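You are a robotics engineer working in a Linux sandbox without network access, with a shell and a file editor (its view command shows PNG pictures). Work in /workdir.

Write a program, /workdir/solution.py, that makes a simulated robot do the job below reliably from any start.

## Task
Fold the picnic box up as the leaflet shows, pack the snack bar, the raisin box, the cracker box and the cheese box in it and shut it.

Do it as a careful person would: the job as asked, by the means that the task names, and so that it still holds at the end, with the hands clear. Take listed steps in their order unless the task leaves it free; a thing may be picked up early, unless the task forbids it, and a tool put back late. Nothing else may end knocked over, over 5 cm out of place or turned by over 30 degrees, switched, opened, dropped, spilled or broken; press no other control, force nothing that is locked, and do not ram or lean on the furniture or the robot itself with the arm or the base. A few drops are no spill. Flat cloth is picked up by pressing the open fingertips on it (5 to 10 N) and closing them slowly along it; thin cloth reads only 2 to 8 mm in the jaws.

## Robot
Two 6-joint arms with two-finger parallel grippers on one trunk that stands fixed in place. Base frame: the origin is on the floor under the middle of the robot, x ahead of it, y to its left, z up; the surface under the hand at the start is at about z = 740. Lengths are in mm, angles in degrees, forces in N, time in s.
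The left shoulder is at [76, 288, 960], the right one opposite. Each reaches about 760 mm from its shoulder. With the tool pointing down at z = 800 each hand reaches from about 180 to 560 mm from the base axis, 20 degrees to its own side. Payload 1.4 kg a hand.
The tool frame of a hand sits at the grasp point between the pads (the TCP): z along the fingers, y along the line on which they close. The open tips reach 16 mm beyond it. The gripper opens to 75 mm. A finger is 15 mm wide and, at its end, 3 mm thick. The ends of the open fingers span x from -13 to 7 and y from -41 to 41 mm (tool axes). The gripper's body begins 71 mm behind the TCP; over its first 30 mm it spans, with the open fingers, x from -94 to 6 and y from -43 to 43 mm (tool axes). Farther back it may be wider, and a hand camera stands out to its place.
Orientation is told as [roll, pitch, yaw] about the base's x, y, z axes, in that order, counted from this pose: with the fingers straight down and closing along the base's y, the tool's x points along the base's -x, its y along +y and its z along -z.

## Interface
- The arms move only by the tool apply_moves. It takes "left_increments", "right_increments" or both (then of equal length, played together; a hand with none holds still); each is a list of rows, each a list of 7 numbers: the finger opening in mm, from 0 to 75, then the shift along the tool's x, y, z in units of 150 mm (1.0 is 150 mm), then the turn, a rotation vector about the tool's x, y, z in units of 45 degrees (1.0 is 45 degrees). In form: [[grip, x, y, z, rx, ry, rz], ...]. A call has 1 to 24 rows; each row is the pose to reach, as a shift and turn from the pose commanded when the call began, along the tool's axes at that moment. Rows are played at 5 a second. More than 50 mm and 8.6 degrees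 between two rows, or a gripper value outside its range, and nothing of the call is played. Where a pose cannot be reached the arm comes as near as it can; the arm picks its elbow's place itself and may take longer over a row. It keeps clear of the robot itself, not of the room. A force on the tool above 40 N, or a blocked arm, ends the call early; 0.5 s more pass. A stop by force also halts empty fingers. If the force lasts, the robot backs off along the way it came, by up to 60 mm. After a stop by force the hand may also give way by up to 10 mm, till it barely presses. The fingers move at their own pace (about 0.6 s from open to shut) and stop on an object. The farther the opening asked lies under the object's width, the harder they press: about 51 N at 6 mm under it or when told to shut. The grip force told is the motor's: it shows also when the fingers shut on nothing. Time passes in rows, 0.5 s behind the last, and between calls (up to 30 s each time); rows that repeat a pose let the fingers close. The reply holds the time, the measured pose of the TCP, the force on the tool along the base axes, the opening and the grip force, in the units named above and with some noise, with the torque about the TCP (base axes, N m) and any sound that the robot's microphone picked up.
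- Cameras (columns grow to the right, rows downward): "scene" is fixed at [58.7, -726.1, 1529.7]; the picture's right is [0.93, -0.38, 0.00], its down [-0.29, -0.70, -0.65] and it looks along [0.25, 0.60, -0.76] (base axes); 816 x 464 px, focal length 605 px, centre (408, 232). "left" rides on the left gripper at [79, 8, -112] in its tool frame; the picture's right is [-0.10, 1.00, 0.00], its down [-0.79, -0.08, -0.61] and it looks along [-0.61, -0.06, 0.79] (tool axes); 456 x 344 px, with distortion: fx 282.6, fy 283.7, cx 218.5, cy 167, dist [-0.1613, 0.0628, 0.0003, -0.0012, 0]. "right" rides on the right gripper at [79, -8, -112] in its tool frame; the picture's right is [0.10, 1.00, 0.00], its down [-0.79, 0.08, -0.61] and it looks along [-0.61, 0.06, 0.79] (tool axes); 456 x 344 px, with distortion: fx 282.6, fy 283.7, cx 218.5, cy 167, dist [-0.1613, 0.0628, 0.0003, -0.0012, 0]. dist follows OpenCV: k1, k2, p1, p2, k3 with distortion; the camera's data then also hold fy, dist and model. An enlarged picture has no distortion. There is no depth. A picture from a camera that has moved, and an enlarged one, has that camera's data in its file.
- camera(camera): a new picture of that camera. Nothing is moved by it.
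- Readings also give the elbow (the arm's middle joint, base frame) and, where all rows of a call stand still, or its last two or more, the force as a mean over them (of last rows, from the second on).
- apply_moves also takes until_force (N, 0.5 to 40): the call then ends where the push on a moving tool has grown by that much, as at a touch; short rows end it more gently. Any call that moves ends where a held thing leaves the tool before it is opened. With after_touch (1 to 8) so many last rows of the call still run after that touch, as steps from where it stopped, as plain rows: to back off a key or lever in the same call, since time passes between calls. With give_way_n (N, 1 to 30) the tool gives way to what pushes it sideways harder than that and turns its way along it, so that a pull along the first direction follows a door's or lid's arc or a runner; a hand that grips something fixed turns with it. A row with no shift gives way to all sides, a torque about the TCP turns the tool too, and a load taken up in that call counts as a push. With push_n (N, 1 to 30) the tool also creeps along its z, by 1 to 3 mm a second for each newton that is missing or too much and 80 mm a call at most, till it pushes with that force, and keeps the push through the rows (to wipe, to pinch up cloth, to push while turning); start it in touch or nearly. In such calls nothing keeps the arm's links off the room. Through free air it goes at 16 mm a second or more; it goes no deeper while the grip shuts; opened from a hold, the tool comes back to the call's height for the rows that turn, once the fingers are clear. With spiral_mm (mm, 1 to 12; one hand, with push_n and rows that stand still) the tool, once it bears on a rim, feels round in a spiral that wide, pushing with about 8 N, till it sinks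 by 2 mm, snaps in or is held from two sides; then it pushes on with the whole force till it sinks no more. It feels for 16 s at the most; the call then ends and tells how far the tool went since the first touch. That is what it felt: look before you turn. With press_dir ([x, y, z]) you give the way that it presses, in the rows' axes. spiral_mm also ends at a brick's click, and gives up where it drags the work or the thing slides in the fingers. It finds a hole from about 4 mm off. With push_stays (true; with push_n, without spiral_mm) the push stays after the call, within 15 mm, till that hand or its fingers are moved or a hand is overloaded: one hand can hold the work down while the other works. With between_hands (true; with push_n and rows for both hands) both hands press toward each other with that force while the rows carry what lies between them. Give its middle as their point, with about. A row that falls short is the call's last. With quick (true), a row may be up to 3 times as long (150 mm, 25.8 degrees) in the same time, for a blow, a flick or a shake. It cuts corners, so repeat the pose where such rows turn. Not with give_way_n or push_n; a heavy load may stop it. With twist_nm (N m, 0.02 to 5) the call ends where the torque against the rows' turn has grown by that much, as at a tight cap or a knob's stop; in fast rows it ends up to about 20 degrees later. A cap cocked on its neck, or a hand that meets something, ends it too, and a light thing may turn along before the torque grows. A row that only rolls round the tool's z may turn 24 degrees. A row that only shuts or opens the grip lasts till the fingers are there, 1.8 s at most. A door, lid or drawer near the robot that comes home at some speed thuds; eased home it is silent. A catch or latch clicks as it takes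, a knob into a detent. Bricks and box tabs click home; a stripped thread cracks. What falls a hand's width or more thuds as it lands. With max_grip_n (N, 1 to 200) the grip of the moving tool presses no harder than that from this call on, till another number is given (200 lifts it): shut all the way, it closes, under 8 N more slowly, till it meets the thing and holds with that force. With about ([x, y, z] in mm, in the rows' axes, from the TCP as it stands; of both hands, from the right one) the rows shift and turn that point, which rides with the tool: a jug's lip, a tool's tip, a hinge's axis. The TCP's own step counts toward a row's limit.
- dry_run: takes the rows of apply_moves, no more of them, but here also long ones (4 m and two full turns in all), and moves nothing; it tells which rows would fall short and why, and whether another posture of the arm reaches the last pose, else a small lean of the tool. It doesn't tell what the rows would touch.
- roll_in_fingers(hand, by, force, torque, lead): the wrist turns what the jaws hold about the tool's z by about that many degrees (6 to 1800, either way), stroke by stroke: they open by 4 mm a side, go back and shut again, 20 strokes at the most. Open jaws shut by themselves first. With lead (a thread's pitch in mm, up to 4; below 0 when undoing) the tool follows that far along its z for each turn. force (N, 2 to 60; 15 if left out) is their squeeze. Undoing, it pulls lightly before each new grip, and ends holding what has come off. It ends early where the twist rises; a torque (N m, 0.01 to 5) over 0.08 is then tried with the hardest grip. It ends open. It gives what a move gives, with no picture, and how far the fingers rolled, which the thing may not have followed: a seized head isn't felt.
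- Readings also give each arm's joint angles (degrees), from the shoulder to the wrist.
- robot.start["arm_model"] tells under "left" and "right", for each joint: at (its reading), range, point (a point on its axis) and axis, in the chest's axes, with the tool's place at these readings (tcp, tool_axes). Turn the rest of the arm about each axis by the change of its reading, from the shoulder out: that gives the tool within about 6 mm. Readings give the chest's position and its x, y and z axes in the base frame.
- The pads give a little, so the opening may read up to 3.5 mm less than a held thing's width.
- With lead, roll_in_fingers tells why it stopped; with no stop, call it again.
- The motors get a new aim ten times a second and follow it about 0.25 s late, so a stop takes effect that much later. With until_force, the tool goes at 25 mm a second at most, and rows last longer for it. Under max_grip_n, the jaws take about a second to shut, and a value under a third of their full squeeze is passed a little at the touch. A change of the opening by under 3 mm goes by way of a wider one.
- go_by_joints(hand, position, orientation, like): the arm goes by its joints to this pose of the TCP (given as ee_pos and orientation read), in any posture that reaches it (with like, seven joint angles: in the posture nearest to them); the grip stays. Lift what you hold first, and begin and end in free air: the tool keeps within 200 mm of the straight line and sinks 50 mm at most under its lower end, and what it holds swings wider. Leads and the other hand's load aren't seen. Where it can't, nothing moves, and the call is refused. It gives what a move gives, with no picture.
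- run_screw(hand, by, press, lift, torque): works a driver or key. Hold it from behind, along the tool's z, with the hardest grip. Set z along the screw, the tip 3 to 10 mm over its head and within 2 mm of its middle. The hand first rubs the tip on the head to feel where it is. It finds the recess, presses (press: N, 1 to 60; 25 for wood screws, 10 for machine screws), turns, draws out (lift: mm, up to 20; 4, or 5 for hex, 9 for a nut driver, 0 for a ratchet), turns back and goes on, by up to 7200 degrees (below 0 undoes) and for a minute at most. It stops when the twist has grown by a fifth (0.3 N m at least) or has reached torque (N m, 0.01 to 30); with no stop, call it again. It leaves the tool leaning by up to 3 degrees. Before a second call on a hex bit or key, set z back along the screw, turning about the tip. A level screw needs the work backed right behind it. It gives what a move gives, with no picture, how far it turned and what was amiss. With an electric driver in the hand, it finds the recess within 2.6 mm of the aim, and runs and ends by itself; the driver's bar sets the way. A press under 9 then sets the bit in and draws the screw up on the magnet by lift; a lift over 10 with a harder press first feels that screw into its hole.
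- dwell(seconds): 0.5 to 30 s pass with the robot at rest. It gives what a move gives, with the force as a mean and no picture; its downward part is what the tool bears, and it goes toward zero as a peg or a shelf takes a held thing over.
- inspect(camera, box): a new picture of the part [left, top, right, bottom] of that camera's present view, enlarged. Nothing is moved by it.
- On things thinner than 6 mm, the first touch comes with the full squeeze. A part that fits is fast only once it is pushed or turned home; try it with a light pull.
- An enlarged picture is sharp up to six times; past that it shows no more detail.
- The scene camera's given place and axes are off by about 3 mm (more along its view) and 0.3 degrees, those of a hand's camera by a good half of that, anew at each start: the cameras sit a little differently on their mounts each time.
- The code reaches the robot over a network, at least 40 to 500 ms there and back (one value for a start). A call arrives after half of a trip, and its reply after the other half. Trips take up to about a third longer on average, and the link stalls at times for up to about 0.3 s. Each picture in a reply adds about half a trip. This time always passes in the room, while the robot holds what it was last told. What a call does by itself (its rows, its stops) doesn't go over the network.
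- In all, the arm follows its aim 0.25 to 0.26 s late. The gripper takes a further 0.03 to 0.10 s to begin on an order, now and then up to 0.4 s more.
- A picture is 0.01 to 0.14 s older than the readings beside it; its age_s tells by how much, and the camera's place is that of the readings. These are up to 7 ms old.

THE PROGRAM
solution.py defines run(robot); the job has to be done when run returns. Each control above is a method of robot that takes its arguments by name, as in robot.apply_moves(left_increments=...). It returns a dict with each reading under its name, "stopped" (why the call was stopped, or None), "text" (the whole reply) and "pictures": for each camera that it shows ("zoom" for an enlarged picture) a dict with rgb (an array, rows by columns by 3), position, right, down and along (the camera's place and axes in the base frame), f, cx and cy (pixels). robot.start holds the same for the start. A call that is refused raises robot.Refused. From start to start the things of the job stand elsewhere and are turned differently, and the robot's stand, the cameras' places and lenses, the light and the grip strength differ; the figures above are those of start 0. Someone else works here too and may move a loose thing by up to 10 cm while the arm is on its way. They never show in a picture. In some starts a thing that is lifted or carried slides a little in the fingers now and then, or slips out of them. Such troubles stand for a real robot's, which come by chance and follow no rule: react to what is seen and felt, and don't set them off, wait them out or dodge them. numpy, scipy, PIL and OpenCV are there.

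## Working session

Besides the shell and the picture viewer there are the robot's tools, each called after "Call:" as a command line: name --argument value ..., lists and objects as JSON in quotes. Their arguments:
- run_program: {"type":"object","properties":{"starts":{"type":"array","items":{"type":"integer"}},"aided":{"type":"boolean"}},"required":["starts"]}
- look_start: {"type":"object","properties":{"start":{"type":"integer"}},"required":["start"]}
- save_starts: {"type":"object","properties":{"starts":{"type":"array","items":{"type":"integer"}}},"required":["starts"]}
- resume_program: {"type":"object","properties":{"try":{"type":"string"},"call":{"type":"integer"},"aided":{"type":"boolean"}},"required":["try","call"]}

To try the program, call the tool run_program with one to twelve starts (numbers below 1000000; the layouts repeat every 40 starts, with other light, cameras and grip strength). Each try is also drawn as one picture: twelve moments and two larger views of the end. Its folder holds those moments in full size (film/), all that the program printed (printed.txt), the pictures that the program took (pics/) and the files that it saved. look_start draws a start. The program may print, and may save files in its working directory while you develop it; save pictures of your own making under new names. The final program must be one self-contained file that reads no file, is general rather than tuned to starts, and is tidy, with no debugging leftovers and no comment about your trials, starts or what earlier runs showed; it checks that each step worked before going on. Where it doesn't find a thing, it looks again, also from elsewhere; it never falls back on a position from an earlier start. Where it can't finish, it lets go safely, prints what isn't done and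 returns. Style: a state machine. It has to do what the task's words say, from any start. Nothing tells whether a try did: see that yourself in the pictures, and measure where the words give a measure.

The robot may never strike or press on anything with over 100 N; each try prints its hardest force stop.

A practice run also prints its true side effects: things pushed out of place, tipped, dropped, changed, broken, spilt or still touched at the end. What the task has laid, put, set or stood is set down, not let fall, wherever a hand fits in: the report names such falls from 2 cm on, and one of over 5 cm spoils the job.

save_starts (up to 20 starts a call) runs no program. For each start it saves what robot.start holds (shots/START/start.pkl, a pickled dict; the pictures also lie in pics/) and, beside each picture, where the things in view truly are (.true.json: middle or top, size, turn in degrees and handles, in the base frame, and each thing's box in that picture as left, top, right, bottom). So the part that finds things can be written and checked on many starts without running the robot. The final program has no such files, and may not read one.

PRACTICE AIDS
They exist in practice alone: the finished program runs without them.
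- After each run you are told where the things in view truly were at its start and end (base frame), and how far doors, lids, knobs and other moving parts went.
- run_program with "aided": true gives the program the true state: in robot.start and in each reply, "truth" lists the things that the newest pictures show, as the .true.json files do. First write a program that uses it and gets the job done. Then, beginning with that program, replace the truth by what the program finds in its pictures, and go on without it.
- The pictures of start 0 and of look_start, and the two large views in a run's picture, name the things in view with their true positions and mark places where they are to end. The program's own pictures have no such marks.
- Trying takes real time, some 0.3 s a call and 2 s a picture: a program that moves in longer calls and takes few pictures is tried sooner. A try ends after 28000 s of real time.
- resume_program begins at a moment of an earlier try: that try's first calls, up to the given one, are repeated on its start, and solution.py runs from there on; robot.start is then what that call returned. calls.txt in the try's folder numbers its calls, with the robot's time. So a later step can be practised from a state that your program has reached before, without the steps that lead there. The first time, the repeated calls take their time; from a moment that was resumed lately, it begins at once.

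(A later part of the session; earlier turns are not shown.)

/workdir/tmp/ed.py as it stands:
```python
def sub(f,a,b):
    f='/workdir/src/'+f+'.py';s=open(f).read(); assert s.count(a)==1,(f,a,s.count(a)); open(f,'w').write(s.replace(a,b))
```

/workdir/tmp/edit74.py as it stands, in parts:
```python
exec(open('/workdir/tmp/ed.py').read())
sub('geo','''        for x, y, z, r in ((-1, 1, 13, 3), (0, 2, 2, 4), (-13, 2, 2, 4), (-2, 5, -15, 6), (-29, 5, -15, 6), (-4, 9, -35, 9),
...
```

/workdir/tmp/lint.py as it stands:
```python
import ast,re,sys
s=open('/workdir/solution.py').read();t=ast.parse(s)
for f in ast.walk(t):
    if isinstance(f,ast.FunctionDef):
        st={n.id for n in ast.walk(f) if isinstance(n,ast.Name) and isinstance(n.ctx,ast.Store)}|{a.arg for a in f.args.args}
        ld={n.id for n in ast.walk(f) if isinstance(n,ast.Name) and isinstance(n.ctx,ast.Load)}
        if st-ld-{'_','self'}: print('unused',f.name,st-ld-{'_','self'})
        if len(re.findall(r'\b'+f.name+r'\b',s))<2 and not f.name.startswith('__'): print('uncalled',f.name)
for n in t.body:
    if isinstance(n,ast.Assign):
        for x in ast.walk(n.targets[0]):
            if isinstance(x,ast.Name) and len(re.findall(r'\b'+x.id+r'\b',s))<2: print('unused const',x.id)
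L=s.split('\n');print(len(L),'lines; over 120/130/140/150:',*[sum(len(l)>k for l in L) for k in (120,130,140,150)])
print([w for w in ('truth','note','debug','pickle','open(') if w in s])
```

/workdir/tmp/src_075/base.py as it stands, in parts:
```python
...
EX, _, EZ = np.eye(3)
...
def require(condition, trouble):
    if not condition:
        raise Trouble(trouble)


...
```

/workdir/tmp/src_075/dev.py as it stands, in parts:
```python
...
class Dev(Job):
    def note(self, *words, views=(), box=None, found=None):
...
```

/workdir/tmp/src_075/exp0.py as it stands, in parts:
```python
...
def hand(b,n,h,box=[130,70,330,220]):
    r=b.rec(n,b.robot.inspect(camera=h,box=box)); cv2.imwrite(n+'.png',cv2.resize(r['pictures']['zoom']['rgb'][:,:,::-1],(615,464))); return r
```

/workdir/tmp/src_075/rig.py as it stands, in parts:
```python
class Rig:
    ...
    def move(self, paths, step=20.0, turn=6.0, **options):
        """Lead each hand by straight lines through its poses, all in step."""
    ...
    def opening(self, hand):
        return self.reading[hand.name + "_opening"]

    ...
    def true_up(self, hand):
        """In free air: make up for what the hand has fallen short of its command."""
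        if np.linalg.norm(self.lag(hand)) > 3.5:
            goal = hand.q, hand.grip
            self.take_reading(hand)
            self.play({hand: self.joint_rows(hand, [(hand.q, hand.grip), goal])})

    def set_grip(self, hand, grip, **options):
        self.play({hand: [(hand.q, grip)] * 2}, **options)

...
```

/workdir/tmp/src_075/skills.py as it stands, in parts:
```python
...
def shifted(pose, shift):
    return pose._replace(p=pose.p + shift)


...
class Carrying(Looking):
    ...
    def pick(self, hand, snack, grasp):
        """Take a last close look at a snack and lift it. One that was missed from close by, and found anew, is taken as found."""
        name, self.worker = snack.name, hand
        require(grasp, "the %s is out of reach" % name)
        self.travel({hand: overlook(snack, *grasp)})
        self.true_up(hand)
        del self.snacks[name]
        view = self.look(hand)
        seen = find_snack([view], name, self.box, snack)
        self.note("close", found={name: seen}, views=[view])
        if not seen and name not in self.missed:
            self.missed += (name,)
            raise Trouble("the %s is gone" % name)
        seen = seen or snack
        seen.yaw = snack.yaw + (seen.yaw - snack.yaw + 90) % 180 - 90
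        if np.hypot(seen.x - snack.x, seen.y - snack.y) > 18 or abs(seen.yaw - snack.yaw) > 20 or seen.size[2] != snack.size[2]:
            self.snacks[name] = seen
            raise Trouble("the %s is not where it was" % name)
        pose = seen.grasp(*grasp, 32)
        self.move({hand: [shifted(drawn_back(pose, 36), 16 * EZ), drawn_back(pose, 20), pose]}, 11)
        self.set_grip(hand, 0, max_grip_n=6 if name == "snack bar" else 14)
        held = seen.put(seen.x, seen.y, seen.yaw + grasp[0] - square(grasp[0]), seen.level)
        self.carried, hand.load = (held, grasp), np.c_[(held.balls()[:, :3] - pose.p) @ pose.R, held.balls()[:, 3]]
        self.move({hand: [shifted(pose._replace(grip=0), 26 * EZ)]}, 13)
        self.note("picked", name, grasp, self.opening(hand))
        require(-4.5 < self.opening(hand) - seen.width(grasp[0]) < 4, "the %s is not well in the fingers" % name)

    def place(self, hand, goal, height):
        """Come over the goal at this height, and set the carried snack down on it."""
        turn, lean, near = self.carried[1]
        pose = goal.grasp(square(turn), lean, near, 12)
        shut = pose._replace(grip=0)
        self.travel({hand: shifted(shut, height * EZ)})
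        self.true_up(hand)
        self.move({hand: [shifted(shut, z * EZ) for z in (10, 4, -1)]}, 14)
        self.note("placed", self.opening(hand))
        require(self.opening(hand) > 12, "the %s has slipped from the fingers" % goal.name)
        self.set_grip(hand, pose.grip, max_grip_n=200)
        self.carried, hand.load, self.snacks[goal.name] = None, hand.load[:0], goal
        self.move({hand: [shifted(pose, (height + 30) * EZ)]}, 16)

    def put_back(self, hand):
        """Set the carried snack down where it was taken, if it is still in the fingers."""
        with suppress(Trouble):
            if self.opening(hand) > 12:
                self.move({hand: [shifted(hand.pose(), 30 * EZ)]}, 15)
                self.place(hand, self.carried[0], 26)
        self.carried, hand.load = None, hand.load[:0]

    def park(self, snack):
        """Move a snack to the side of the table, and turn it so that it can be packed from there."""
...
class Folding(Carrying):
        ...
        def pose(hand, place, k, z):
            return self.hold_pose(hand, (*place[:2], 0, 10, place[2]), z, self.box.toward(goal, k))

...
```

```bash
cd /workdir && python3 - <<'E'
exec(open('tmp/ed.py').read())
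sub('skills','''        self.true_up(hand)
        self.move({hand: [shifted(shut, z * EZ) for z in (10, 4, -1)]}, 14)
        self.note("placed", self.opening(hand))
        require(self.opening(hand) > 12, "the %s has slipped from the fingers" % goal.name)
''','''        self.true_up(hand)
        self.check_held(hand)
        self.move({hand: [shifted(shut, z * EZ) for z in (10, 4, -1)]}, 14)
        self.note("placed", self.opening(hand))
        self.check_held(hand)
''')
sub('skills','''    def place(self, hand, goal, height):''','''    def check_held(self, hand):
        require(self.opening(hand) > 12, "the %s has slipped from the fingers" % self.carried[0].name)

    def place(self, hand, goal, height):''')
sub('skills','''            if self.opening(hand) > 12:
                self.move({hand: [shifted(hand.pose(), 30 * EZ)]}, 15)
                self.place(hand, self.carried[0], 26)
''','''            self.move({hand: [shifted(hand.pose(), 30 * EZ)]}, 15)
            self.set_grip(hand, 0)
            self.check_held(hand)
            self.place(hand, self.carried[0], 26)
''')
E
python3 mk.py final && python3 tmp/lint.py; sed -n '/def hold_pose/,/def scoop_side/p' src/skills.py
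```

```text
2056 lines; over 120/130/140/150: 65 8 0 0
[]
    def hold_pose(self, hand, place, z, box=None):
        """The fingertips over the card; a place is u, v, the opening, and the wrist's lean outward and to the front."""
        u, v, grip, out, front = place
        box = box or self.box
        R = tool_axes(box, hand.side, out, front, 90)
        return tip_at(box.at(u, hand.side * v, BOARD + z + abs(R[2, 1]) * grip / 2), R, grip)

    def fits(self, hand, pose, box=None):
        """Whether the arm can take this pose, with its wrist clear of the box."""
        q = self.reach(hand, pose)
        if q is None:
            return False
        return self.room(hand, q, pose.grip)[2] > 50 and card_gaps(hand.balls(q)[6:20], box or self.box).min() > 22

    def hold(self, hand, place, beside, force=23.0):
        """Press the box to the table with the fingertips, while the other hand goes to a pose beside it."""
        while place[4] > -10 and not self.fits(hand, self.hold_pose(hand, place, 0)):
            place = (*place[:4], place[4] - 5)
        self.travel({hand: self.hold_pose(hand, place, 14), self.other(hand): beside})
        self.true_up(hand)
        pose = self.hold_pose(hand, place, -1)
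        self.move({hand: [pose, pushing(pose, -0.6 * force * EZ)]}, 4)
        self.move({hand: [pushing(pose, -np.clip(1.6 * force - self.force(hand)[2], 0, 1.4 * force) * EZ)]})

    def let_go(self, *hands):
        poses = {hand: pushing(hand.pose()) for hand in hands}
        self.move({hand: [pose, shifted(pose, 18 * EZ)] for hand, pose in poses.items()}, 9)

    def touch(self, hand, pose):
        """Set the fingers on the table, which is where they should be in this pose, and learn their true height from it."""
        self.move({hand: [shifted(pose, -2 * EZ), pushing(shifted(pose, -2 * EZ), -9 * EZ)]}, 4)
        off = (self.force(hand)[2] - 9) / 2.5 - 2
        hand.errors[8] -= off
        hand.goal = shifted(hand.pose(), -off * EZ)
        self.note("touch", off)

    def slide(self, goal, places, near):
        """Slide the blank toward a pose (x, y, yaw), with a fingertip of each hand pressed on one of these places (u, v, lean)."""
        def pose(hand, place, k, z):
            return self.hold_pose(hand, (*place[:2], 0, 10, place[2]), z, self.box.toward(goal, k))

        def suits(hand, place):
            return all(self.fits(hand, pose(hand, place, k, 0), self.box.toward(goal, k)) for k in (0, 1))

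        for slack in (1, 1, 1.3, 1.6, 2):
            if self.box.is_at(goal, near * slack):
                return
            chosen = {hand: next((p for p in places if suits(hand, p)), None) for hand in self.hands}
            require(all(chosen.values()), "the box is out of reach")
            self.travel({hand: pose(hand, p, 0, 14) for hand, p in chosen.items()})
            self.move({hand: [pose(hand, p, 0, -1), pushing(pose(hand, p, 0, -1), -10 * EZ)] for hand, p in chosen.items()}, 4)
            ways = {hand: pose(hand, p, 1, 0).p - pose(hand, p, 0, 0).p for hand, p in chosen.items()}
            paths, longest = {}, max(np.linalg.norm(way) for way in ways.values())
            for hand, way in ways.items():
                pull = 11 * way / (np.linalg.norm(way) + 5)
                press = np.clip(13 + 7 * np.linalg.norm(way) / longest - 0.7 * self.force(hand)[2], 2, 14)
                sink = 1 + 0.65 * max(hand.give(pull)[2], 0)
                paths[hand] = [pushing(pose(hand, chosen[hand], k, -sink), pull - press * EZ) for k in np.linspace(0, 1, 5)]
                self.note("pull", hand.name, way, press, sink, self.force(hand)[2])
            self.move(paths, 7)
            self.note("slid", self.force(self.hands[0]), self.force(self.hands[1]))
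            self.let_go(*self.hands)
            self.box = self.box.toward(goal, 1)
            self.locate()

    def rim_pose(self, hand, angle, grip=0.0, lift=0.0, down=0.0):
        """The fingers astride the top of the front wall, with that wall at this angle."""
        radial, outward = self.box.way(-cos(angle), 0, sin(angle)), self.box.way(0, hand.side, 0)
        R = axes(-cos(28) * radial - sin(28) * outward, outward)
        return pushing(tip_at(self.box.at(-66.5, hand.side * 58, BOARD / 2 + lift) + 38 * radial, R, grip), -down * EZ)

    def take_rim(self, hand, beside):
        """Hold the box by its front wall, while the other hand goes to a pose beside it."""
        if self.rim and self.rim.hand is hand:
            self.travel({self.other(hand): beside})
            return
        self.leave_rim()
        rest = self.box.folds["front"]
        pose = self.rim_pose(hand, rest, 36)
        self.travel({hand: drawn_back(pose, 48), self.other(hand): beside})
        self.true_up(hand)
        self.move({hand: [pose]}, 12)
        self.set_grip(hand, 0)
        require(self.holds(hand), "the front wall is not in the fingers")
        self.rim = Rim(hand, self.box.local(self.felt_tip(hand))[1], rest)
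        self.box.folds["front"] = max(84, rest)
        self.move({hand: [self.rim_pose(hand, self.box.folds["front"], down=10)]})
        self.note("rim", self.opening(hand))

    def follow_rim(self):
        """Bring the box's pose up to date from the hand that holds its front wall."""
        hand = self.rim.hand
        require(self.holds(hand), "the front wall has slipped from the fingers")
        across, u = self.felt_pose(hand).R[:, 1], self.box.local(tip_of(self.rim_pose(hand, self.box.folds["front"])))[0]
        across = across * np.sign(across @ self.box.way(1, 0, 0))
        self.box.yaw = np.degrees(np.arctan2(across[1], across[0]))
        self.box.x, self.box.y = (self.felt_tip(hand) - self.box.way(u, self.rim.v, 0))[:2]
        self.note("follow", vec(self.box.x, self.box.y, self.box.yaw))

    def leave_rim(self):
        if self.rim:
            (hand, _, rest), self.rim = self.rim, None
            self.box.folds["front"] = rest
            self.move({hand: [self.rim_pose(hand, rest)]})
            self.set_grip(hand, 30)
            self.move({hand: [drawn_back(self.rim_pose(hand, rest, 30), 48)]})

    def centre(self, near=32):
        """Carry the box by its front wall to where both hands can work on it, if it is not there."""
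        if not self.box.is_at(WORKPLACE, near):
            hand = self.hands[int(self.box.y < 0)]
            self.take_rim(hand, self.rest_pose(self.other(hand)))
            start, path = self.box, []
            for share, lift in ((0, 6), (0.5, 6), (1, 6), (1, 0)):
                self.box = start.toward(WORKPLACE, share)
                path.append(self.rim_pose(hand, self.rim.rest, lift=lift))
            self.move({hand: path}, 10, 3)
            self.leave_rim()
            self.locate("front")

    # ---- the back and front walls, which are turned by their ears

    def edge_pose(self, hand, end, lift, clear=0.0, z=0.0, push=0.0, down=0.0):
        """One finger pad beside the free edge of a back ear (end 1) or front ear (end -1) that is lifted by so much."""
        point = self.box.at(end * 91, hand.side * (105 + np.sqrt(62.2 ** 2 - lift ** 2) + clear), lift + z + 0.3)
        pose = tip_at(point, tool_axes(self.box, hand.side, 4), 66.0, self.box.way(0, hand.side, 0))
        return pushing(pose, self.box.way(0, -hand.side * push, -lift / 62.2 * push - down))

    def ear_height(self, hand, end):
        """How high an ear's free edge is over the table."""
        return self.box.on(wall_and_ear(hand, end)[1], end * 105, hand.side * 167)[0][2] - TABLE - BOARD / 2

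    def pry(self, hand, end, place):
        """Hold the blank down at a place, and lift an ear's edge by the friction of one finger pad till it stays off the table."""
        def at(*args):
            return self.edge_pose(hand, end, *args)

        ear = wall_and_ear(hand, end)[1]
        self.hold(self.other(hand), place, at(0, 18, 35 + self.ear_height(hand, end)))
        self.measure([self.look(hand)])
        for _ in range(4):
            if self.ear_height(hand, end) > 13:
                return
            self.move({hand: [at(0, 18, 30), at(0, 8, 7)]}, 10)
            self.true_up(hand)
            self.touch(hand, at(0, 8))
            self.move({hand: [at(0, 8, 0, 0, 4)] + [at(0, 0, 0, 7, 5)] * 2 + [at(0, 0, 0, 10, 14)] * 2}, 3)
            self.note("pry in")
            eased = [at(0, 0, 0, 10, down) for down in (11, 8, 5, 2)]
            self.move({hand: eased + [at(z, 0, 0, 10) for z in np.linspace(2.5, 48, 19)]})
            self.note("pry top")
            self.move({hand: [at(48), at(48, 20), at(42, 28)]}, 9)
            self.box.folds[ear] = 18
            self.measure([self.look(hand)], ear)
        require(self.ear_height(hand, end) > 13, "the %s does not come off the table" % ear)

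    def twist_pose(self, hand, end, angle, fold, lift=0.0, box=None):
        """The fingers on an ear of the back wall (end 1) or the front wall (end -1), with wall and ear at these angles."""
        box = box or self.box
        slant, radius, out = (28, 38, 39) if end > 0 else (35, 42, 35)
        radial, along, _ = ear_axes(box, hand.side, end, angle, fold)
        R = axes(-cos(slant) * along - sin(slant) * radial, -end * radial)
        return tip_at(box.at(end * 66.5, hand.side * 105, BOARD / 2 + lift) + radius * radial + out * along, R)

    def pinch_ear(self, hand, end):
        """Get one finger under an ear that stands off the table, and take the ear between the pads."""
        angle, fold = (self.box.folds[name] for name in wall_and_ear(hand, end))
        handy = np.interp(angle, (0, 40, 84), (55, 46, 5) if end > 0 else (42, 36, 1))
        self.twisted = (angle, handy if angle < FLAT else np.clip(handy, fold - 15, fold + 15), 0)
        pose, edge = self.twist_pose(hand, end, *self.twisted), self.ear_height(hand, end)
        tip, low = self.box.local(tip_of(pose)), edge - min(19, 0.55 * edge)

        def lower_finger(out, z, grip):
            return tip_at(self.box.at(tip[0], tip[1] + hand.side * out, z), pose.R, grip, -EZ)

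        if angle < FLAT:
            path = [lower_finger(62, low + 18, 70), lower_finger(56, low, 70), lower_finger(20, low - 1, 70),
                    lower_finger(10, low + 6, 45), lower_finger(3, tip[2] - 3, 16), pose._replace(grip=8)]
        else:
            path = [drawn_back(pose._replace(grip=60), distance) for distance in (60, 45, 0)]
        self.travel({hand: path[0]})
        self.move({hand: path[1:2]}, 8)
        self.true_up(hand)
        self.move({hand: path[2:]}, 8)
        self.set_grip(hand, 0)
        self.note("pinched", self.opening(hand))
        require(self.holds(hand), "the ear is not in the fingers")

    def twist(self, hand, end, stops, push=0.0):
        """Turn a wall by its ear through stops: wall's angle, ear's angle, the box's lift and, if it is to move, its pose."""
        path, last = [], np.r_[self.twisted, self.box.x, self.box.y, self.box.yaw]
        for stop in stops:
            stop = np.r_[stop, last[len(stop):]]
            for row in np.linspace(last, stop, int(abs(stop[0] - last[0]) / 9) + 2)[1:]:
                box = self.box.toward(row[3:], 1)
                path.append(pushing(self.twist_pose(hand, end, *row[:3], box), push * box.way(-end * sin(row[0]), 0, cos(row[0]))))
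            last = stop
        self.box, self.twisted = box.folded(dict(zip(wall_and_ear(hand, end), last))), last[:3]
        self.move({hand: path}, 12, 5)
        self.note("twist", last[0], self.opening(hand), self.reading[hand.name + "_wrist_torque"])
        require(self.holds(hand), "the ear has slipped from the fingers")

    def thumb_pose(self, hand, angle, clear=0.0, force=0.0):
        """The shut fingers on the outside of the back wall, which is folded far over."""
        radial, normal = self.box.way(cos(angle), 0, sin(angle)), self.box.way(sin(angle), 0, -cos(angle))
        point = self.box.at(66.5, hand.side * 50, BOARD / 2) + 50 * radial + (4 + clear) * normal
        return pushing(tip_at(point, tool_axes(self.box, hand.side, 25, 0, 90)), -force * unit(normal + EZ))

    def thumb_back_wall(self, hand, thumb):
        """While one hand holds the back wall far over by its ear, press the crease with the other, so that the wall stays up."""
        self.travel({thumb: self.thumb_pose(thumb, 148, 22)})
        self.move({thumb: [self.thumb_pose(thumb, 148), self.thumb_pose(thumb, 152, 0, 10)]}, 7)
        self.move({thumb: [self.thumb_pose(thumb, 156, 0, 18)], hand: [self.twist_pose(hand, 1, 158, -42)]})
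        self.wait(5)
        self.note("creased")
        self.move({thumb: [self.thumb_pose(thumb, 150), self.thumb_pose(thumb, 148, 30)],
                   hand: [self.twist_pose(hand, 1, 148, -38)] * 2}, 10)
        self.travel({thumb: self.rest_pose(thumb)})

    def leave_ear(self, hand):
        clear = drawn_back(hand.pose()._replace(grip=30), 45)
        self.set_grip(hand, 30)
        self.move({hand: [clear, shifted(clear, 30 * EZ)]})

    # ---- the ears and the side walls

    def ear_pose(self, hand, end, leans, angle, force=0.0, clear=0.0):
        """The shut fingers behind an ear of the upright back wall (end 1) or front wall (end -1), with that ear at this angle."""
        R = tool_axes(self.box, hand.side, *blend(angle, leans))
        radial, along, normal = ear_axes(self.box, hand.side, end, self.box.folds[wall_and_ear(hand, end)[0]], angle)
        point = self.box.at(end * 66.5, hand.side * 105, BOARD / 2) + 36 * radial + 43 * along
        behind = bulge(R, normal, 13 if end > 0 and angle >= 0 else 19) + 1.5 + clear
        return pushing(tip_at(point - behind * normal, R), force * normal)

    def sweep_ear(self, hand, end, start, crease, leans):
        """Sweep an ear from one angle to another, from where it springs back a good part of the way."""
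        def behind(*args):
            return self.ear_pose(hand, end, leans, *args)

        self.take_rim(self.other(hand), shifted(behind(start, 0, 10), self.box.way(0, hand.side * 50, 25)))
        self.move({hand: [behind(start, 0, 10), behind(start)]}, 14)
        self.move({hand: [behind(a, np.clip(a / 8, 0, 3)) for a in range(start + 8, crease - 39, 8)]})
        self.follow_rim()
        self.move({hand: [behind(a, 3) for a in np.linspace(crease - 35, crease, 6)]})
        self.wait(3)
        self.note("creased")
        self.box.folds[wall_and_ear(hand, end)[1]] = min(EAR_IN, 0.58 * crease)
        path = [behind(share * crease) for share in (0.85, 0.7, 0.57, 0.46)]
        self.move({hand: path + [shifted(path[-1], self.box.way(0, hand.side * 48, 32))]})

    def rise_pose(self, hand, angle, radius=None, clear=0.0):
        """The shut fingers under a side wall that stands at this angle."""
        radius = radius or np.interp(angle, (20, 50), (116, 108))
        normal = self.box.way(0, -hand.side * sin(angle), cos(angle))
        point = self.box.at(-28, hand.side * (108.2 + radius * cos(angle)), BOARD / 2 + radius * sin(angle))
        R = tool_axes(self.box, hand.side, *blend(angle, ((18, 50, 0, 180), (42, 46, 18, 198))))
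        pose = tip_at(point - (4.5 + clear) * normal, R)
        return pushing(pose, (not clear) * np.clip(angle / 10 - 1, 0, 2) * normal)

    def scoop_side(self, hand):
```

```bash
cd /workdir && cp solution.py tmp/final_078.py && rm -rf tmp/src_078 && cp -r src tmp/src_078 && grep -c "self.note\|truth" solution.py
```

```text
0
```

Call:
run_program --starts '[5020,5021,5022,5023,5024,5025,5026,5027,5028,5029,5030,5031]'

```text
start 5020: the program ran to its end; ended at 824 s after 383 calls; force stops 0; side effects: none; picture: runs/078_start5020/film.png
truly, at the start (base frame, mm): picnic box middle [372.0, 29.0, 741.0], turned -56.0 degrees; snack bar middle [376.0, 362.0, 750.0], turned 175.0 degrees; picnic box inside top [375.0, 31.0, 743.0], turned -56.0 degrees; raisin box middle [611.0, 321.0, 768.0], turned -100.0 degrees; cracker box middle [683.0, -227.0, 768.0], turned 97.0 degrees; cheese box middle [455.0, -287.0, 765.0], turned 101.0 degrees; picnic box right front ear middle [368.0, -137.0, 741.0], turned to -0.0 degrees (shut 90.0, open 0.0); picnic box left back ear middle [376.0, 195.0, 741.0], turned to 0.0 degrees (shut 90.0, open 0.0); picnic box left outer wall middle [293.0, 145.0, 741.0], turned to 0.0 degrees (shut 90.0, open 0.0); picnic box left wall top middle [274.0, 173.0, 741.0], turned to 0.0 degrees (shut 90.0, open 0.0); picnic box left inner wall middle [254.0, 202.0, 741.0], turned to 0.0 degrees (shut 90.0, open 0.0); picnic box right outer wall middle [450.0, -87.0, 741.0], turned to 0.0 degrees (shut 90.0, open 0.0); picnic box right wall top middle [470.0, -116.0, 741.0], turned to 0.0 degrees (shut 90.0, open 0.0); picnic box right inner wall middle [489.0, -144.0, 741.0], turned to 0.0 degrees (shut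 90.0, open 0.0); picnic box left lid wing middle [466.0, 239.0, 741.0], turned to 0.0 degrees (shut 90.0, open 0.0); picnic box front wall middle [291.0, -26.0, 741.0], turned to 0.0 degrees (shut 90.0, open 0.0)
truly, at the end (base frame, mm): picnic box middle [405.0, -1.0, 741.0], turned -88.0 degrees; picnic box left wall top middle [401.0, 104.0, 804.0], turned to 93.0 degrees (shut 90.0, open 0.0); picnic box left outer wall middle [400.0, 107.0, 773.0], turned to 89.6 degrees (shut 90.0, open 0.0); picnic box right wall top middle [409.0, -106.0, 804.0], turned to 93.3 degrees (shut 90.0, open 0.0); picnic box left inner wall middle [401.0, 100.0, 773.0], turned to 86.4 degrees (shut 90.0, open 0.0); picnic box right outer wall middle [409.0, -109.0, 773.0], turned to 89.6 degrees (shut 90.0, open 0.0); picnic box left lid wing middle [400.0, 95.0, 779.0], turned to 91.2 degrees (shut 90.0, open 0.0); picnic box right inner wall middle [409.0, -102.0, 773.0], turned to 86.0 degrees (shut 90.0, open 0.0); picnic box right lid wing middle [408.0, -97.0, 779.0], turned to 91.9 degrees (shut 90.0, open 0.0)
truly, parts that move: picnic box right front ear turns from 90 (shut) to 0 (open) degrees: -0 at the start, -22.6 to 152.2 on the way, 89.6 at the end; picnic box left back ear turns from 90 (shut) to 0 (open) degrees: 0 at the start, -39.3 to 151.6 on the way, 89.6 at the end; picnic box left outer wall turns from 90 (shut) to 0 (open) degrees: 0 at the start, -0.1 to 90.4 on the way, 89.6 at the end; picnic box left wall top turns from 90 (shut) to 0 (open) degrees: 0 at the start, 0 to 98.1 on the way, 93 at the end; picnic box left inner wall turns from 90 (shut) to 0 (open) degrees: 0 at the start, 0 to 109.9 on the way, 86.4 at the end; picnic box right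 outer wall turns from 90 (shut) to 0 (open) degrees: 0 at the start, -0.1 to 90.4 on the way, 89.6 at the end; picnic box right wall top turns from 90 (shut) to 0 (open) degrees: 0 at the start, 0 to 98.1 on the way, 93.3 at the end; picnic box right inner wall turns from 90 (shut) to 0 (open) degrees: 0 at the start, -0.1 to 109.5 on the way, 86 at the end
The box is folded, packed and shut.

start 5021: the program ran to its end; ended at 908 s after 397 calls; force stops 0; side effects: none; picture: runs/078_start5021/film.png
truly, at the start (base frame, mm): picnic box middle [375.0, -57.0, 741.0], turned -122.0 degrees; snack bar middle [645.0, 131.0, 750.0], turned -170.0 degrees; picnic box inside top [379.0, -59.0, 743.0], turned -122.0 degrees; raisin box middle [543.0, 209.0, 768.0], turned -71.0 degrees; cracker box middle [612.0, -368.0, 768.0], turned -52.0 degrees; cheese box middle [360.0, -406.0, 765.0], turned -38.0 degrees; picnic box right outer wall middle [301.0, -176.0, 741.0], turned to 0.0 degrees (shut 90.0, open 0.0); picnic box right back ear middle [386.0, -223.0, 741.0], turned to 0.0 degrees (shut 90.0, open 0.0); picnic box right wall top middle [283.0, -206.0, 741.0], turned to 0.0 degrees (shut 90.0, open 0.0); picnic box right inner wall middle [265.0, -235.0, 741.0], turned to 0.0 degrees (shut 90.0, open 0.0); picnic box right front ear middle [222.0, -121.0, 741.0], turned to -0.0 degrees (shut 90.0, open 0.0); picnic box back wall middle [459.0, -109.0, 741.0], turned to -0.0 degrees (shut 90.0, open 0.0); picnic box right lid wing middle [478.0, -263.0, 741.0], turned to 0.0 degrees (shut 90.0, open 0.0); picnic box front wall middle [292.0, -6.0, 741.0], turned to 0.0 degrees (shut 90.0, open 0.0); picnic box lid middle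 [540.0, -160.0, 741.0], turned to -0.0 degrees (shut 90.0, open 0.0); picnic box left back ear middle [528.0, 6.0, 741.0], turned to 0.0 degrees (shut 90.0, open 0.0)
truly, at the end (base frame, mm): picnic box middle [405.0, 8.0, 741.0], turned -90.0 degrees; picnic box left wall top middle [405.0, 113.0, 804.0], turned to 93.2 degrees (shut 90.0, open 0.0); picnic box left front ear middle [367.0, 113.0, 774.0], turned to 89.6 degrees (shut 90.0, open 0.0); picnic box left outer wall middle [405.0, 117.0, 773.0], turned to 89.6 degrees (shut 90.0, open 0.0); picnic box right wall top middle [405.0, -97.0, 804.0], turned to 93.1 degrees (shut 90.0, open 0.0); picnic box left lid wing middle [405.0, 105.0, 779.0], turned to 90.4 degrees (shut 90.0, open 0.0); picnic box right front ear middle [366.0, -97.0, 774.0], turned to 89.6 degrees (shut 90.0, open 0.0); picnic box right outer wall middle [405.0, -100.0, 773.0], turned to 89.6 degrees (shut 90.0, open 0.0); picnic box right inner wall middle [405.0, -93.0, 773.0], turned to 86.3 degrees (shut 90.0, open 0.0); picnic box right lid wing middle [404.0, -88.0, 779.0], turned to 91.4 degrees (shut 90.0, open 0.0)
truly, parts that move: picnic box right outer wall turns from 90 (shut) to 0 (open) degrees: 0 at the start, -0.2 to 89.9 on the way, 89.6 at the end; picnic box right back ear turns from 90 (shut) to 0 (open) degrees: 0 at the start, -39.3 to 146.3 on the way, 89.6 at the end; picnic box right wall top turns from 90 (shut) to 0 (open) degrees: 0 at the start, 0 to 98 on the way, 93.1 at the end; picnic box right inner wall turns from 90 (shut) to 0 (open) degrees: 0 at the start, 0 to 107.5 on the way, 86.3 at the end; picnic box right front ear turns from 90 (shut) to 0 (open) degrees: -0 at the start, -0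 to 154.9 on the way, 89.6 at the end; picnic box back wall turns from 90 (shut) to 0 (open) degrees: -0 at the start, -0 to 151.3 on the way, 91.2 at the end; picnic box right lid wing turns from 90 (shut) to 0 (open) degrees: 0 at the start, 0 to 159.3 on the way, 91.4 at the end; picnic box front wall turns from 90 (shut) to 0 (open) degrees: 0 at the start, 0 to 126.1 on the way, 86.1 at the end
Trying to pack the snacks: the snack bar is not well in the fingers.
The box is folded, packed and shut.

start 5022: the program ran to its end; ended at 861 s after 370 calls; force stops 0; side effects: none; picture: runs/078_start5022/film.png
truly, at the start (base frame, mm): picnic box middle [413.0, -10.0, 741.0], turned -107.0 degrees; snack bar middle [443.0, 324.0, 750.0], turned -100.0 degrees; picnic box inside top [417.0, -11.0, 743.0], turned -107.0 degrees; raisin box middle [647.0, 134.0, 768.0], turned 139.0 degrees; cracker box middle [333.0, -280.0, 768.0], turned -127.0 degrees; cheese box middle [537.0, -388.0, 765.0], turned 136.0 degrees; picnic box right front ear middle [281.0, -110.0, 741.0], turned to -0.0 degrees (shut 90.0, open 0.0); picnic box right wall top middle [361.0, -177.0, 741.0], turned to 0.0 degrees (shut 90.0, open 0.0); picnic box right inner wall middle [351.0, -209.0, 741.0], turned to 0.0 degrees (shut 90.0, open 0.0); picnic box right outer wall middle [371.0, -143.0, 741.0], turned to 0.0 degrees (shut 90.0, open 0.0); picnic box left front ear middle [361.0, 148.0, 741.0], turned to -0.0 degrees (shut 90.0, open 0.0); picnic box front wall middle [320.0, 19.0, 741.0], turned to 0.0 degrees (shut 90.0, open 0.0); picnic box left outer wall middle [455.0, 124.0, 741.0], turned to 0.0 degrees (shut 90.0, open 0.0); picnic box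 right back ear middle [465.0, -167.0, 741.0], turned to 0.0 degrees (shut 90.0, open 0.0); picnic box left wall top middle [465.0, 157.0, 741.0], turned to 0.0 degrees (shut 90.0, open 0.0); picnic box left inner wall middle [475.0, 190.0, 741.0], turned to 0.0 degrees (shut 90.0, open 0.0)
truly, at the end (base frame, mm): picnic box middle [404.0, 4.0, 741.0], turned -90.0 degrees; picnic box left wall top middle [403.0, 109.0, 804.0], turned to 92.2 degrees (shut 90.0, open 0.0); picnic box left front ear middle [364.0, 109.0, 774.0], turned to 89.5 degrees (shut 90.0, open 0.0); picnic box left outer wall middle [403.0, 112.0, 773.0], turned to 89.6 degrees (shut 90.0, open 0.0); picnic box right wall top middle [404.0, -101.0, 805.0], turned to 88.5 degrees (shut 90.0, open 0.0); picnic box right front ear middle [365.0, -102.0, 774.0], turned to 89.5 degrees (shut 90.0, open 0.0); picnic box left inner wall middle [403.0, 105.0, 773.0], turned to 87.2 degrees (shut 90.0, open 0.0); picnic box right outer wall middle [405.0, -105.0, 773.0], turned to 89.6 degrees (shut 90.0, open 0.0); picnic box left lid wing middle [402.0, 100.0, 779.0], turned to 90.9 degrees (shut 90.0, open 0.0); picnic box right inner wall middle [404.0, -98.0, 774.0], turned to 90.9 degrees (shut 90.0, open 0.0); picnic box right lid wing middle [404.0, -93.0, 779.0], turned to 90.4 degrees (shut 90.0, open 0.0)
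truly, parts that move: picnic box right front ear turns from 90 (shut) to 0 (open) degrees: -0 at the start, -0 to 151.4 on the way, 89.5 at the end; picnic box right wall top turns from 90 (shut) to 0 (open) degrees: 0 at the start, 0 to 90.6 on the way, 88.5 at the end; picnic box right inner wall turns from 90 (shut) to 0 (open) degrees: 0 at the start, 0 to 111.7 on the way, 90.9 at the end; picnic box right outer wall turns from 90 (shut) to 0 (open) degrees: 0 at the start, -0.1 to 90.2 on the way, 89.6 at the end; picnic box left front ear turns from 90 (shut) to 0 (open) degrees: -0 at the start, -22.7 to 154.7 on the way, 89.5 at the end; picnic box front wall turns from 90 (shut) to 0 (open) degrees: 0 at the start, 0 to 126 on the way, 85.4 at the end; picnic box left outer wall turns from 90 (shut) to 0 (open) degrees: 0 at the start, -0.1 to 90.4 on the way, 89.6 at the end; picnic box right back ear turns from 90 (shut) to 0 (open) degrees: 0 at the start, -39.8 to 147.9 on the way, 89.5 at the end
The box is folded, packed and shut.

start 5023: the program ran to its end; ended at 794 s after 360 calls; force stops 0; side effects: none; picture: runs/078_start5023/film.png
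truly, at the start (base frame, mm): picnic box middle [321.0, 19.0, 741.0], turned -108.0 degrees; snack bar middle [284.0, 383.0, 750.0], turned -166.0 degrees; picnic box inside top [325.0, 18.0, 743.0], turned -108.0 degrees; raisin box middle [452.0, 279.0, 768.0], turned 51.0 degrees; cracker box middle [322.0, -337.0, 768.0], turned 3.0 degrees; cheese box middle [443.0, -441.0, 765.0], turned 22.0 degrees; picnic box right back ear middle [371.0, -139.0, 741.0], turned to 0.0 degrees (shut 90.0, open 0.0); picnic box right wall top middle [266.0, -147.0, 741.0], turned to 0.0 degrees (shut 90.0, open 0.0); picnic box right outer wall middle [277.0, -114.0, 741.0], turned to 0.0 degrees (shut 90.0, open 0.0); picnic box right inner wall middle [255.0, -179.0, 741.0], turned to 0.0 degrees (shut 90.0, open 0.0); picnic box right lid wing middle [469.0, -157.0, 741.0], turned to 0.0 degrees (shut 90.0, open 0.0); picnic box back wall middle [414.0, -11.0, 741.0], turned to -0.0 degrees (shut 90.0, open 0.0); picnic box left front ear middle [272.0, 178.0, 741.0], turned to -0.0 degrees (shut 90.0, open 0.0); picnic box left outer wall middle [365.0, 152.0, 741.0], turned to 0.0 degrees (shut 90.0, open 0.0); picnic box lid middle [506.0, -42.0, 741.0], turned to -0.0 degrees (shut 90.0, open 0.0); picnic box right front ear middle [187.0, -78.0, 741.0], turned to -0.0 degrees (shut 90.0, open 0.0)
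truly, at the end (base frame, mm): picnic box middle [398.0, 3.0, 741.0], turned -91.0 degrees; picnic box right wall top middle [395.0, -102.0, 804.0], turned to 92.1 degrees (shut 90.0, open 0.0); picnic box left wall top middle [400.0, 108.0, 804.0], turned to 92.4 degrees (shut 90.0, open 0.0); picnic box right front ear middle [357.0, -101.0, 774.0], turned to 89.6 degrees (shut 90.0, open 0.0); picnic box left front ear middle [361.0, 109.0, 774.0], turned to 89.6 degrees (shut 90.0, open 0.0); picnic box right outer wall middle [395.0, -106.0, 773.0], turned to 89.6 degrees (shut 90.0, open 0.0); picnic box left outer wall middle [400.0, 111.0, 773.0], turned to 89.6 degrees (shut 90.0, open 0.0); picnic box right inner wall middle [396.0, -99.0, 773.0], turned to 87.3 degrees (shut 90.0, open 0.0); picnic box right lid wing middle [395.0, -94.0, 779.0], turned to 91.1 degrees (shut 90.0, open 0.0); picnic box left lid wing middle [399.0, 100.0, 779.0], turned to 90.0 degrees (shut 90.0, open 0.0)
truly, parts that move: picnic box right back ear turns from 90 (shut) to 0 (open) degrees: 0 at the start, -38.3 to 147.9 on the way, 89.6 at the end; picnic box right wall top turns from 90 (shut) to 0 (open) degrees: 0 at the start, 0 to 98.2 on the way, 92.1 at the end; picnic box right outer wall turns from 90 (shut) to 0 (open) degrees: 0 at the start, -0.1 to 90.4 on the way, 89.6 at the end; picnic box right inner wall turns from 90 (shut) to 0 (open) degrees: 0 at the start, 0 to 108.3 on the way, 87.3 at the end; picnic box right lid wing turns from 90 (shut) to 0 (open) degrees: 0 at the start, 0 to 159.6 on the way, 91.1 at the end; picnic box back wall turns from 90 (shut) to 0 (open) degrees: -0 at the start, -0 to 151.1 on the way, 91.2 at the end; picnic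 box left front ear turns from 90 (shut) to 0 (open) degrees: -0 at the start, -22.4 to 155 on the way, 89.6 at the end; picnic box left outer wall turns from 90 (shut) to 0 (open) degrees: 0 at the start, -0.2 to 90.4 on the way, 89.6 at the end
The box is folded, packed and shut.

start 5024: the program ran to its end; ended at 743 s after 357 calls; force stops 0; side effects: none; picture: runs/078_start5024/film.png
truly, at the start (base frame, mm): picnic box middle [321.0, -41.0, 741.0], turned -59.0 degrees; snack bar middle [264.0, 257.0, 750.0], turned 170.0 degrees; picnic box inside top [325.0, -38.0, 743.0], turned -59.0 degrees; raisin box middle [429.0, 298.0, 768.0], turned 105.0 degrees; cracker box middle [257.0, -362.0, 768.0], turned 143.0 degrees; cheese box middle [496.0, -501.0, 765.0], turned -34.0 degrees; picnic box right front ear middle [308.0, -206.0, 741.0], turned to -0.0 degrees (shut 90.0, open 0.0); picnic box right wall top middle [411.0, -191.0, 741.0], turned to 0.0 degrees (shut 90.0, open 0.0); picnic box right outer wall middle [393.0, -161.0, 741.0], turned to 0.0 degrees (shut 90.0, open 0.0); picnic box right inner wall middle [429.0, -220.0, 741.0], turned to 0.0 degrees (shut 90.0, open 0.0); picnic box left outer wall middle [249.0, 80.0, 741.0], turned to 0.0 degrees (shut 90.0, open 0.0); picnic box left wall top middle [231.0, 110.0, 741.0], turned to 0.0 degrees (shut 90.0, open 0.0); picnic box left inner wall middle [214.0, 139.0, 741.0], turned to 0.0 degrees (shut 90.0, open 0.0); picnic box left back ear middle [335.0, 125.0, 741.0], turned to 0.0 degrees (shut 90.0, open 0.0); picnic box right back ear middle [474.0, -107.0, 741.0], turned to 0.0 degrees (shut 90.0, open 0.0); picnic box left front ear middle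 [169.0, 25.0, 741.0], turned to -0.0 degrees (shut 90.0, open 0.0)
truly, at the end (base frame, mm): picnic box middle [405.0, 1.0, 741.0], turned -86.0 degrees; picnic box left wall top middle [397.0, 106.0, 804.0], turned to 92.4 degrees (shut 90.0, open 0.0); picnic box left outer wall middle [397.0, 109.0, 773.0], turned to 89.6 degrees (shut 90.0, open 0.0); picnic box right wall top middle [412.0, -104.0, 804.0], turned to 92.5 degrees (shut 90.0, open 0.0); picnic box right outer wall middle [412.0, -107.0, 773.0], turned to 89.6 degrees (shut 90.0, open 0.0); picnic box left lid wing middle [397.0, 98.0, 779.0], turned to 89.8 degrees (shut 90.0, open 0.0); picnic box right inner wall middle [412.0, -100.0, 773.0], turned to 86.9 degrees (shut 90.0, open 0.0); picnic box right lid wing middle [411.0, -96.0, 779.0], turned to 90.4 degrees (shut 90.0, open 0.0)
truly, parts that move: picnic box right front ear turns from 90 (shut) to 0 (open) degrees: -0 at the start, -22.6 to 152.3 on the way, 89.6 at the end; picnic box right wall top turns from 90 (shut) to 0 (open) degrees: 0 at the start, 0 to 98.1 on the way, 92.5 at the end; picnic box right outer wall turns from 90 (shut) to 0 (open) degrees: 0 at the start, -0.1 to 90.3 on the way, 89.6 at the end; picnic box right inner wall turns from 90 (shut) to 0 (open) degrees: 0 at the start, 0 to 108.2 on the way, 86.9 at the end; picnic box left outer wall turns from 90 (shut) to 0 (open) degrees: 0 at the start, -0.3 to 90.4 on the way, 89.6 at the end; picnic box left wall top turns from 90 (shut) to 0 (open) degrees: 0 at the start, 0 to 98 on the way, 92.4 at the end; picnic box left inner wall turns from 90 (shut) to 0 (open) degrees: 0 at the start, 0 to 109.6 on the way, 86.9 at the end; picnic box left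 back ear turns from 90 (shut) to 0 (open) degrees: 0 at the start, -38.8 to 148 on the way, 89.6 at the end
The box is folded, packed and shut.

start 5025: the program ran to its end; ended at 887 s after 401 calls; force stops 0; side effects: none; picture: runs/078_start5025/film.png
truly, at the start (base frame, mm): picnic box middle [367.0, 30.0, 741.0], turned -98.0 degrees; snack bar middle [384.0, 349.0, 750.0], turned 1.0 degrees; picnic box inside top [371.0, 29.0, 743.0], turned -98.0 degrees; raisin box middle [548.0, 254.0, 768.0], turned 111.0 degrees; cracker box middle [243.0, -382.0, 768.0], turned 159.0 degrees; cheese box middle [389.0, -461.0, 765.0], turned -19.0 degrees; picnic box right wall top middle [341.0, -143.0, 741.0], turned to 0.0 degrees (shut 90.0, open 0.0); picnic box right inner wall middle [336.0, -177.0, 741.0], turned to 0.0 degrees (shut 90.0, open 0.0); picnic box right outer wall middle [346.0, -109.0, 741.0], turned to 0.0 degrees (shut 90.0, open 0.0); picnic box front wall middle [270.0, 44.0, 741.0], turned to 0.0 degrees (shut 90.0, open 0.0); picnic box right front ear middle [251.0, -90.0, 741.0], turned to -0.0 degrees (shut 90.0, open 0.0); picnic box left front ear middle [291.0, 177.0, 741.0], turned to -0.0 degrees (shut 90.0, open 0.0); picnic box right back ear middle [443.0, -118.0, 741.0], turned to 0.0 degrees (shut 90.0, open 0.0); picnic box left outer wall middle [387.0, 168.0, 741.0], turned to 0.0 degrees (shut 90.0, open 0.0); picnic box left wall top middle [392.0, 203.0, 741.0], turned to 0.0 degrees (shut 90.0, open 0.0); picnic box left inner wall middle [397.0, 237.0, 741.0], turned to 0.0 degrees (shut 90.0, open 0.0)
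truly, at the end (base frame, mm): picnic box middle [423.0, 8.0, 741.0], turned -88.0 degrees; picnic box left wall top middle [420.0, 113.0, 804.0], turned to 92.9 degrees (shut 90.0, open 0.0); picnic box left front ear middle [381.0, 112.0, 774.0], turned to 89.6 degrees (shut 90.0, open 0.0); picnic box left outer wall middle [419.0, 116.0, 773.0], turned to 89.6 degrees (shut 90.0, open 0.0); picnic box left lid wing middle [419.0, 103.0, 779.0], turned to 93.8 degrees (shut 90.0, open 0.0); picnic box right front ear middle [387.0, -98.0, 774.0], turned to 89.6 degrees (shut 90.0, open 0.0); picnic box right wall top middle [426.0, -97.0, 804.0], turned to 93.0 degrees (shut 90.0, open 0.0); picnic box right outer wall middle [426.0, -101.0, 773.0], turned to 89.6 degrees (shut 90.0, open 0.0); picnic box right inner wall middle [426.0, -93.0, 773.0], turned to 86.4 degrees (shut 90.0, open 0.0); picnic box right lid wing middle [425.0, -89.0, 779.0], turned to 89.1 degrees (shut 90.0, open 0.0)
truly, parts that move: picnic box right wall top turns from 90 (shut) to 0 (open) degrees: 0 at the start, 0 to 98.2 on the way, 93 at the end; picnic box right inner wall turns from 90 (shut) to 0 (open) degrees: 0 at the start, 0 to 109.2 on the way, 86.4 at the end; picnic box right outer wall turns from 90 (shut) to 0 (open) degrees: 0 at the start, -0.1 to 90.3 on the way, 89.6 at the end; picnic box front wall turns from 90 (shut) to 0 (open) degrees: 0 at the start, 0 to 126.8 on the way, 85.5 at the end; picnic box right front ear turns from 90 (shut) to 0 (open) degrees: -0 at the start, -0 to 148.5 on the way, 89.6 at the end; picnic box left front ear turns from 90 (shut) to 0 (open) degrees: -0 at the start, -23.3 to 157.2 on the way, 89.6 at the end; picnic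 box right back ear turns from 90 (shut) to 0 (open) degrees: 0 at the start, -38.7 to 150.2 on the way, 89.6 at the end; picnic box left outer wall turns from 90 (shut) to 0 (open) degrees: 0 at the start, -1.6 to 90.4 on the way, 89.6 at the end
Trying to move the snacks out of the way: the cracker box is not where it was.
The box is folded, packed and shut.

start 5026: the program ran to its end; ended at 823 s after 360 calls; force stops 0; side effects: none; picture: runs/078_start5026/film.png
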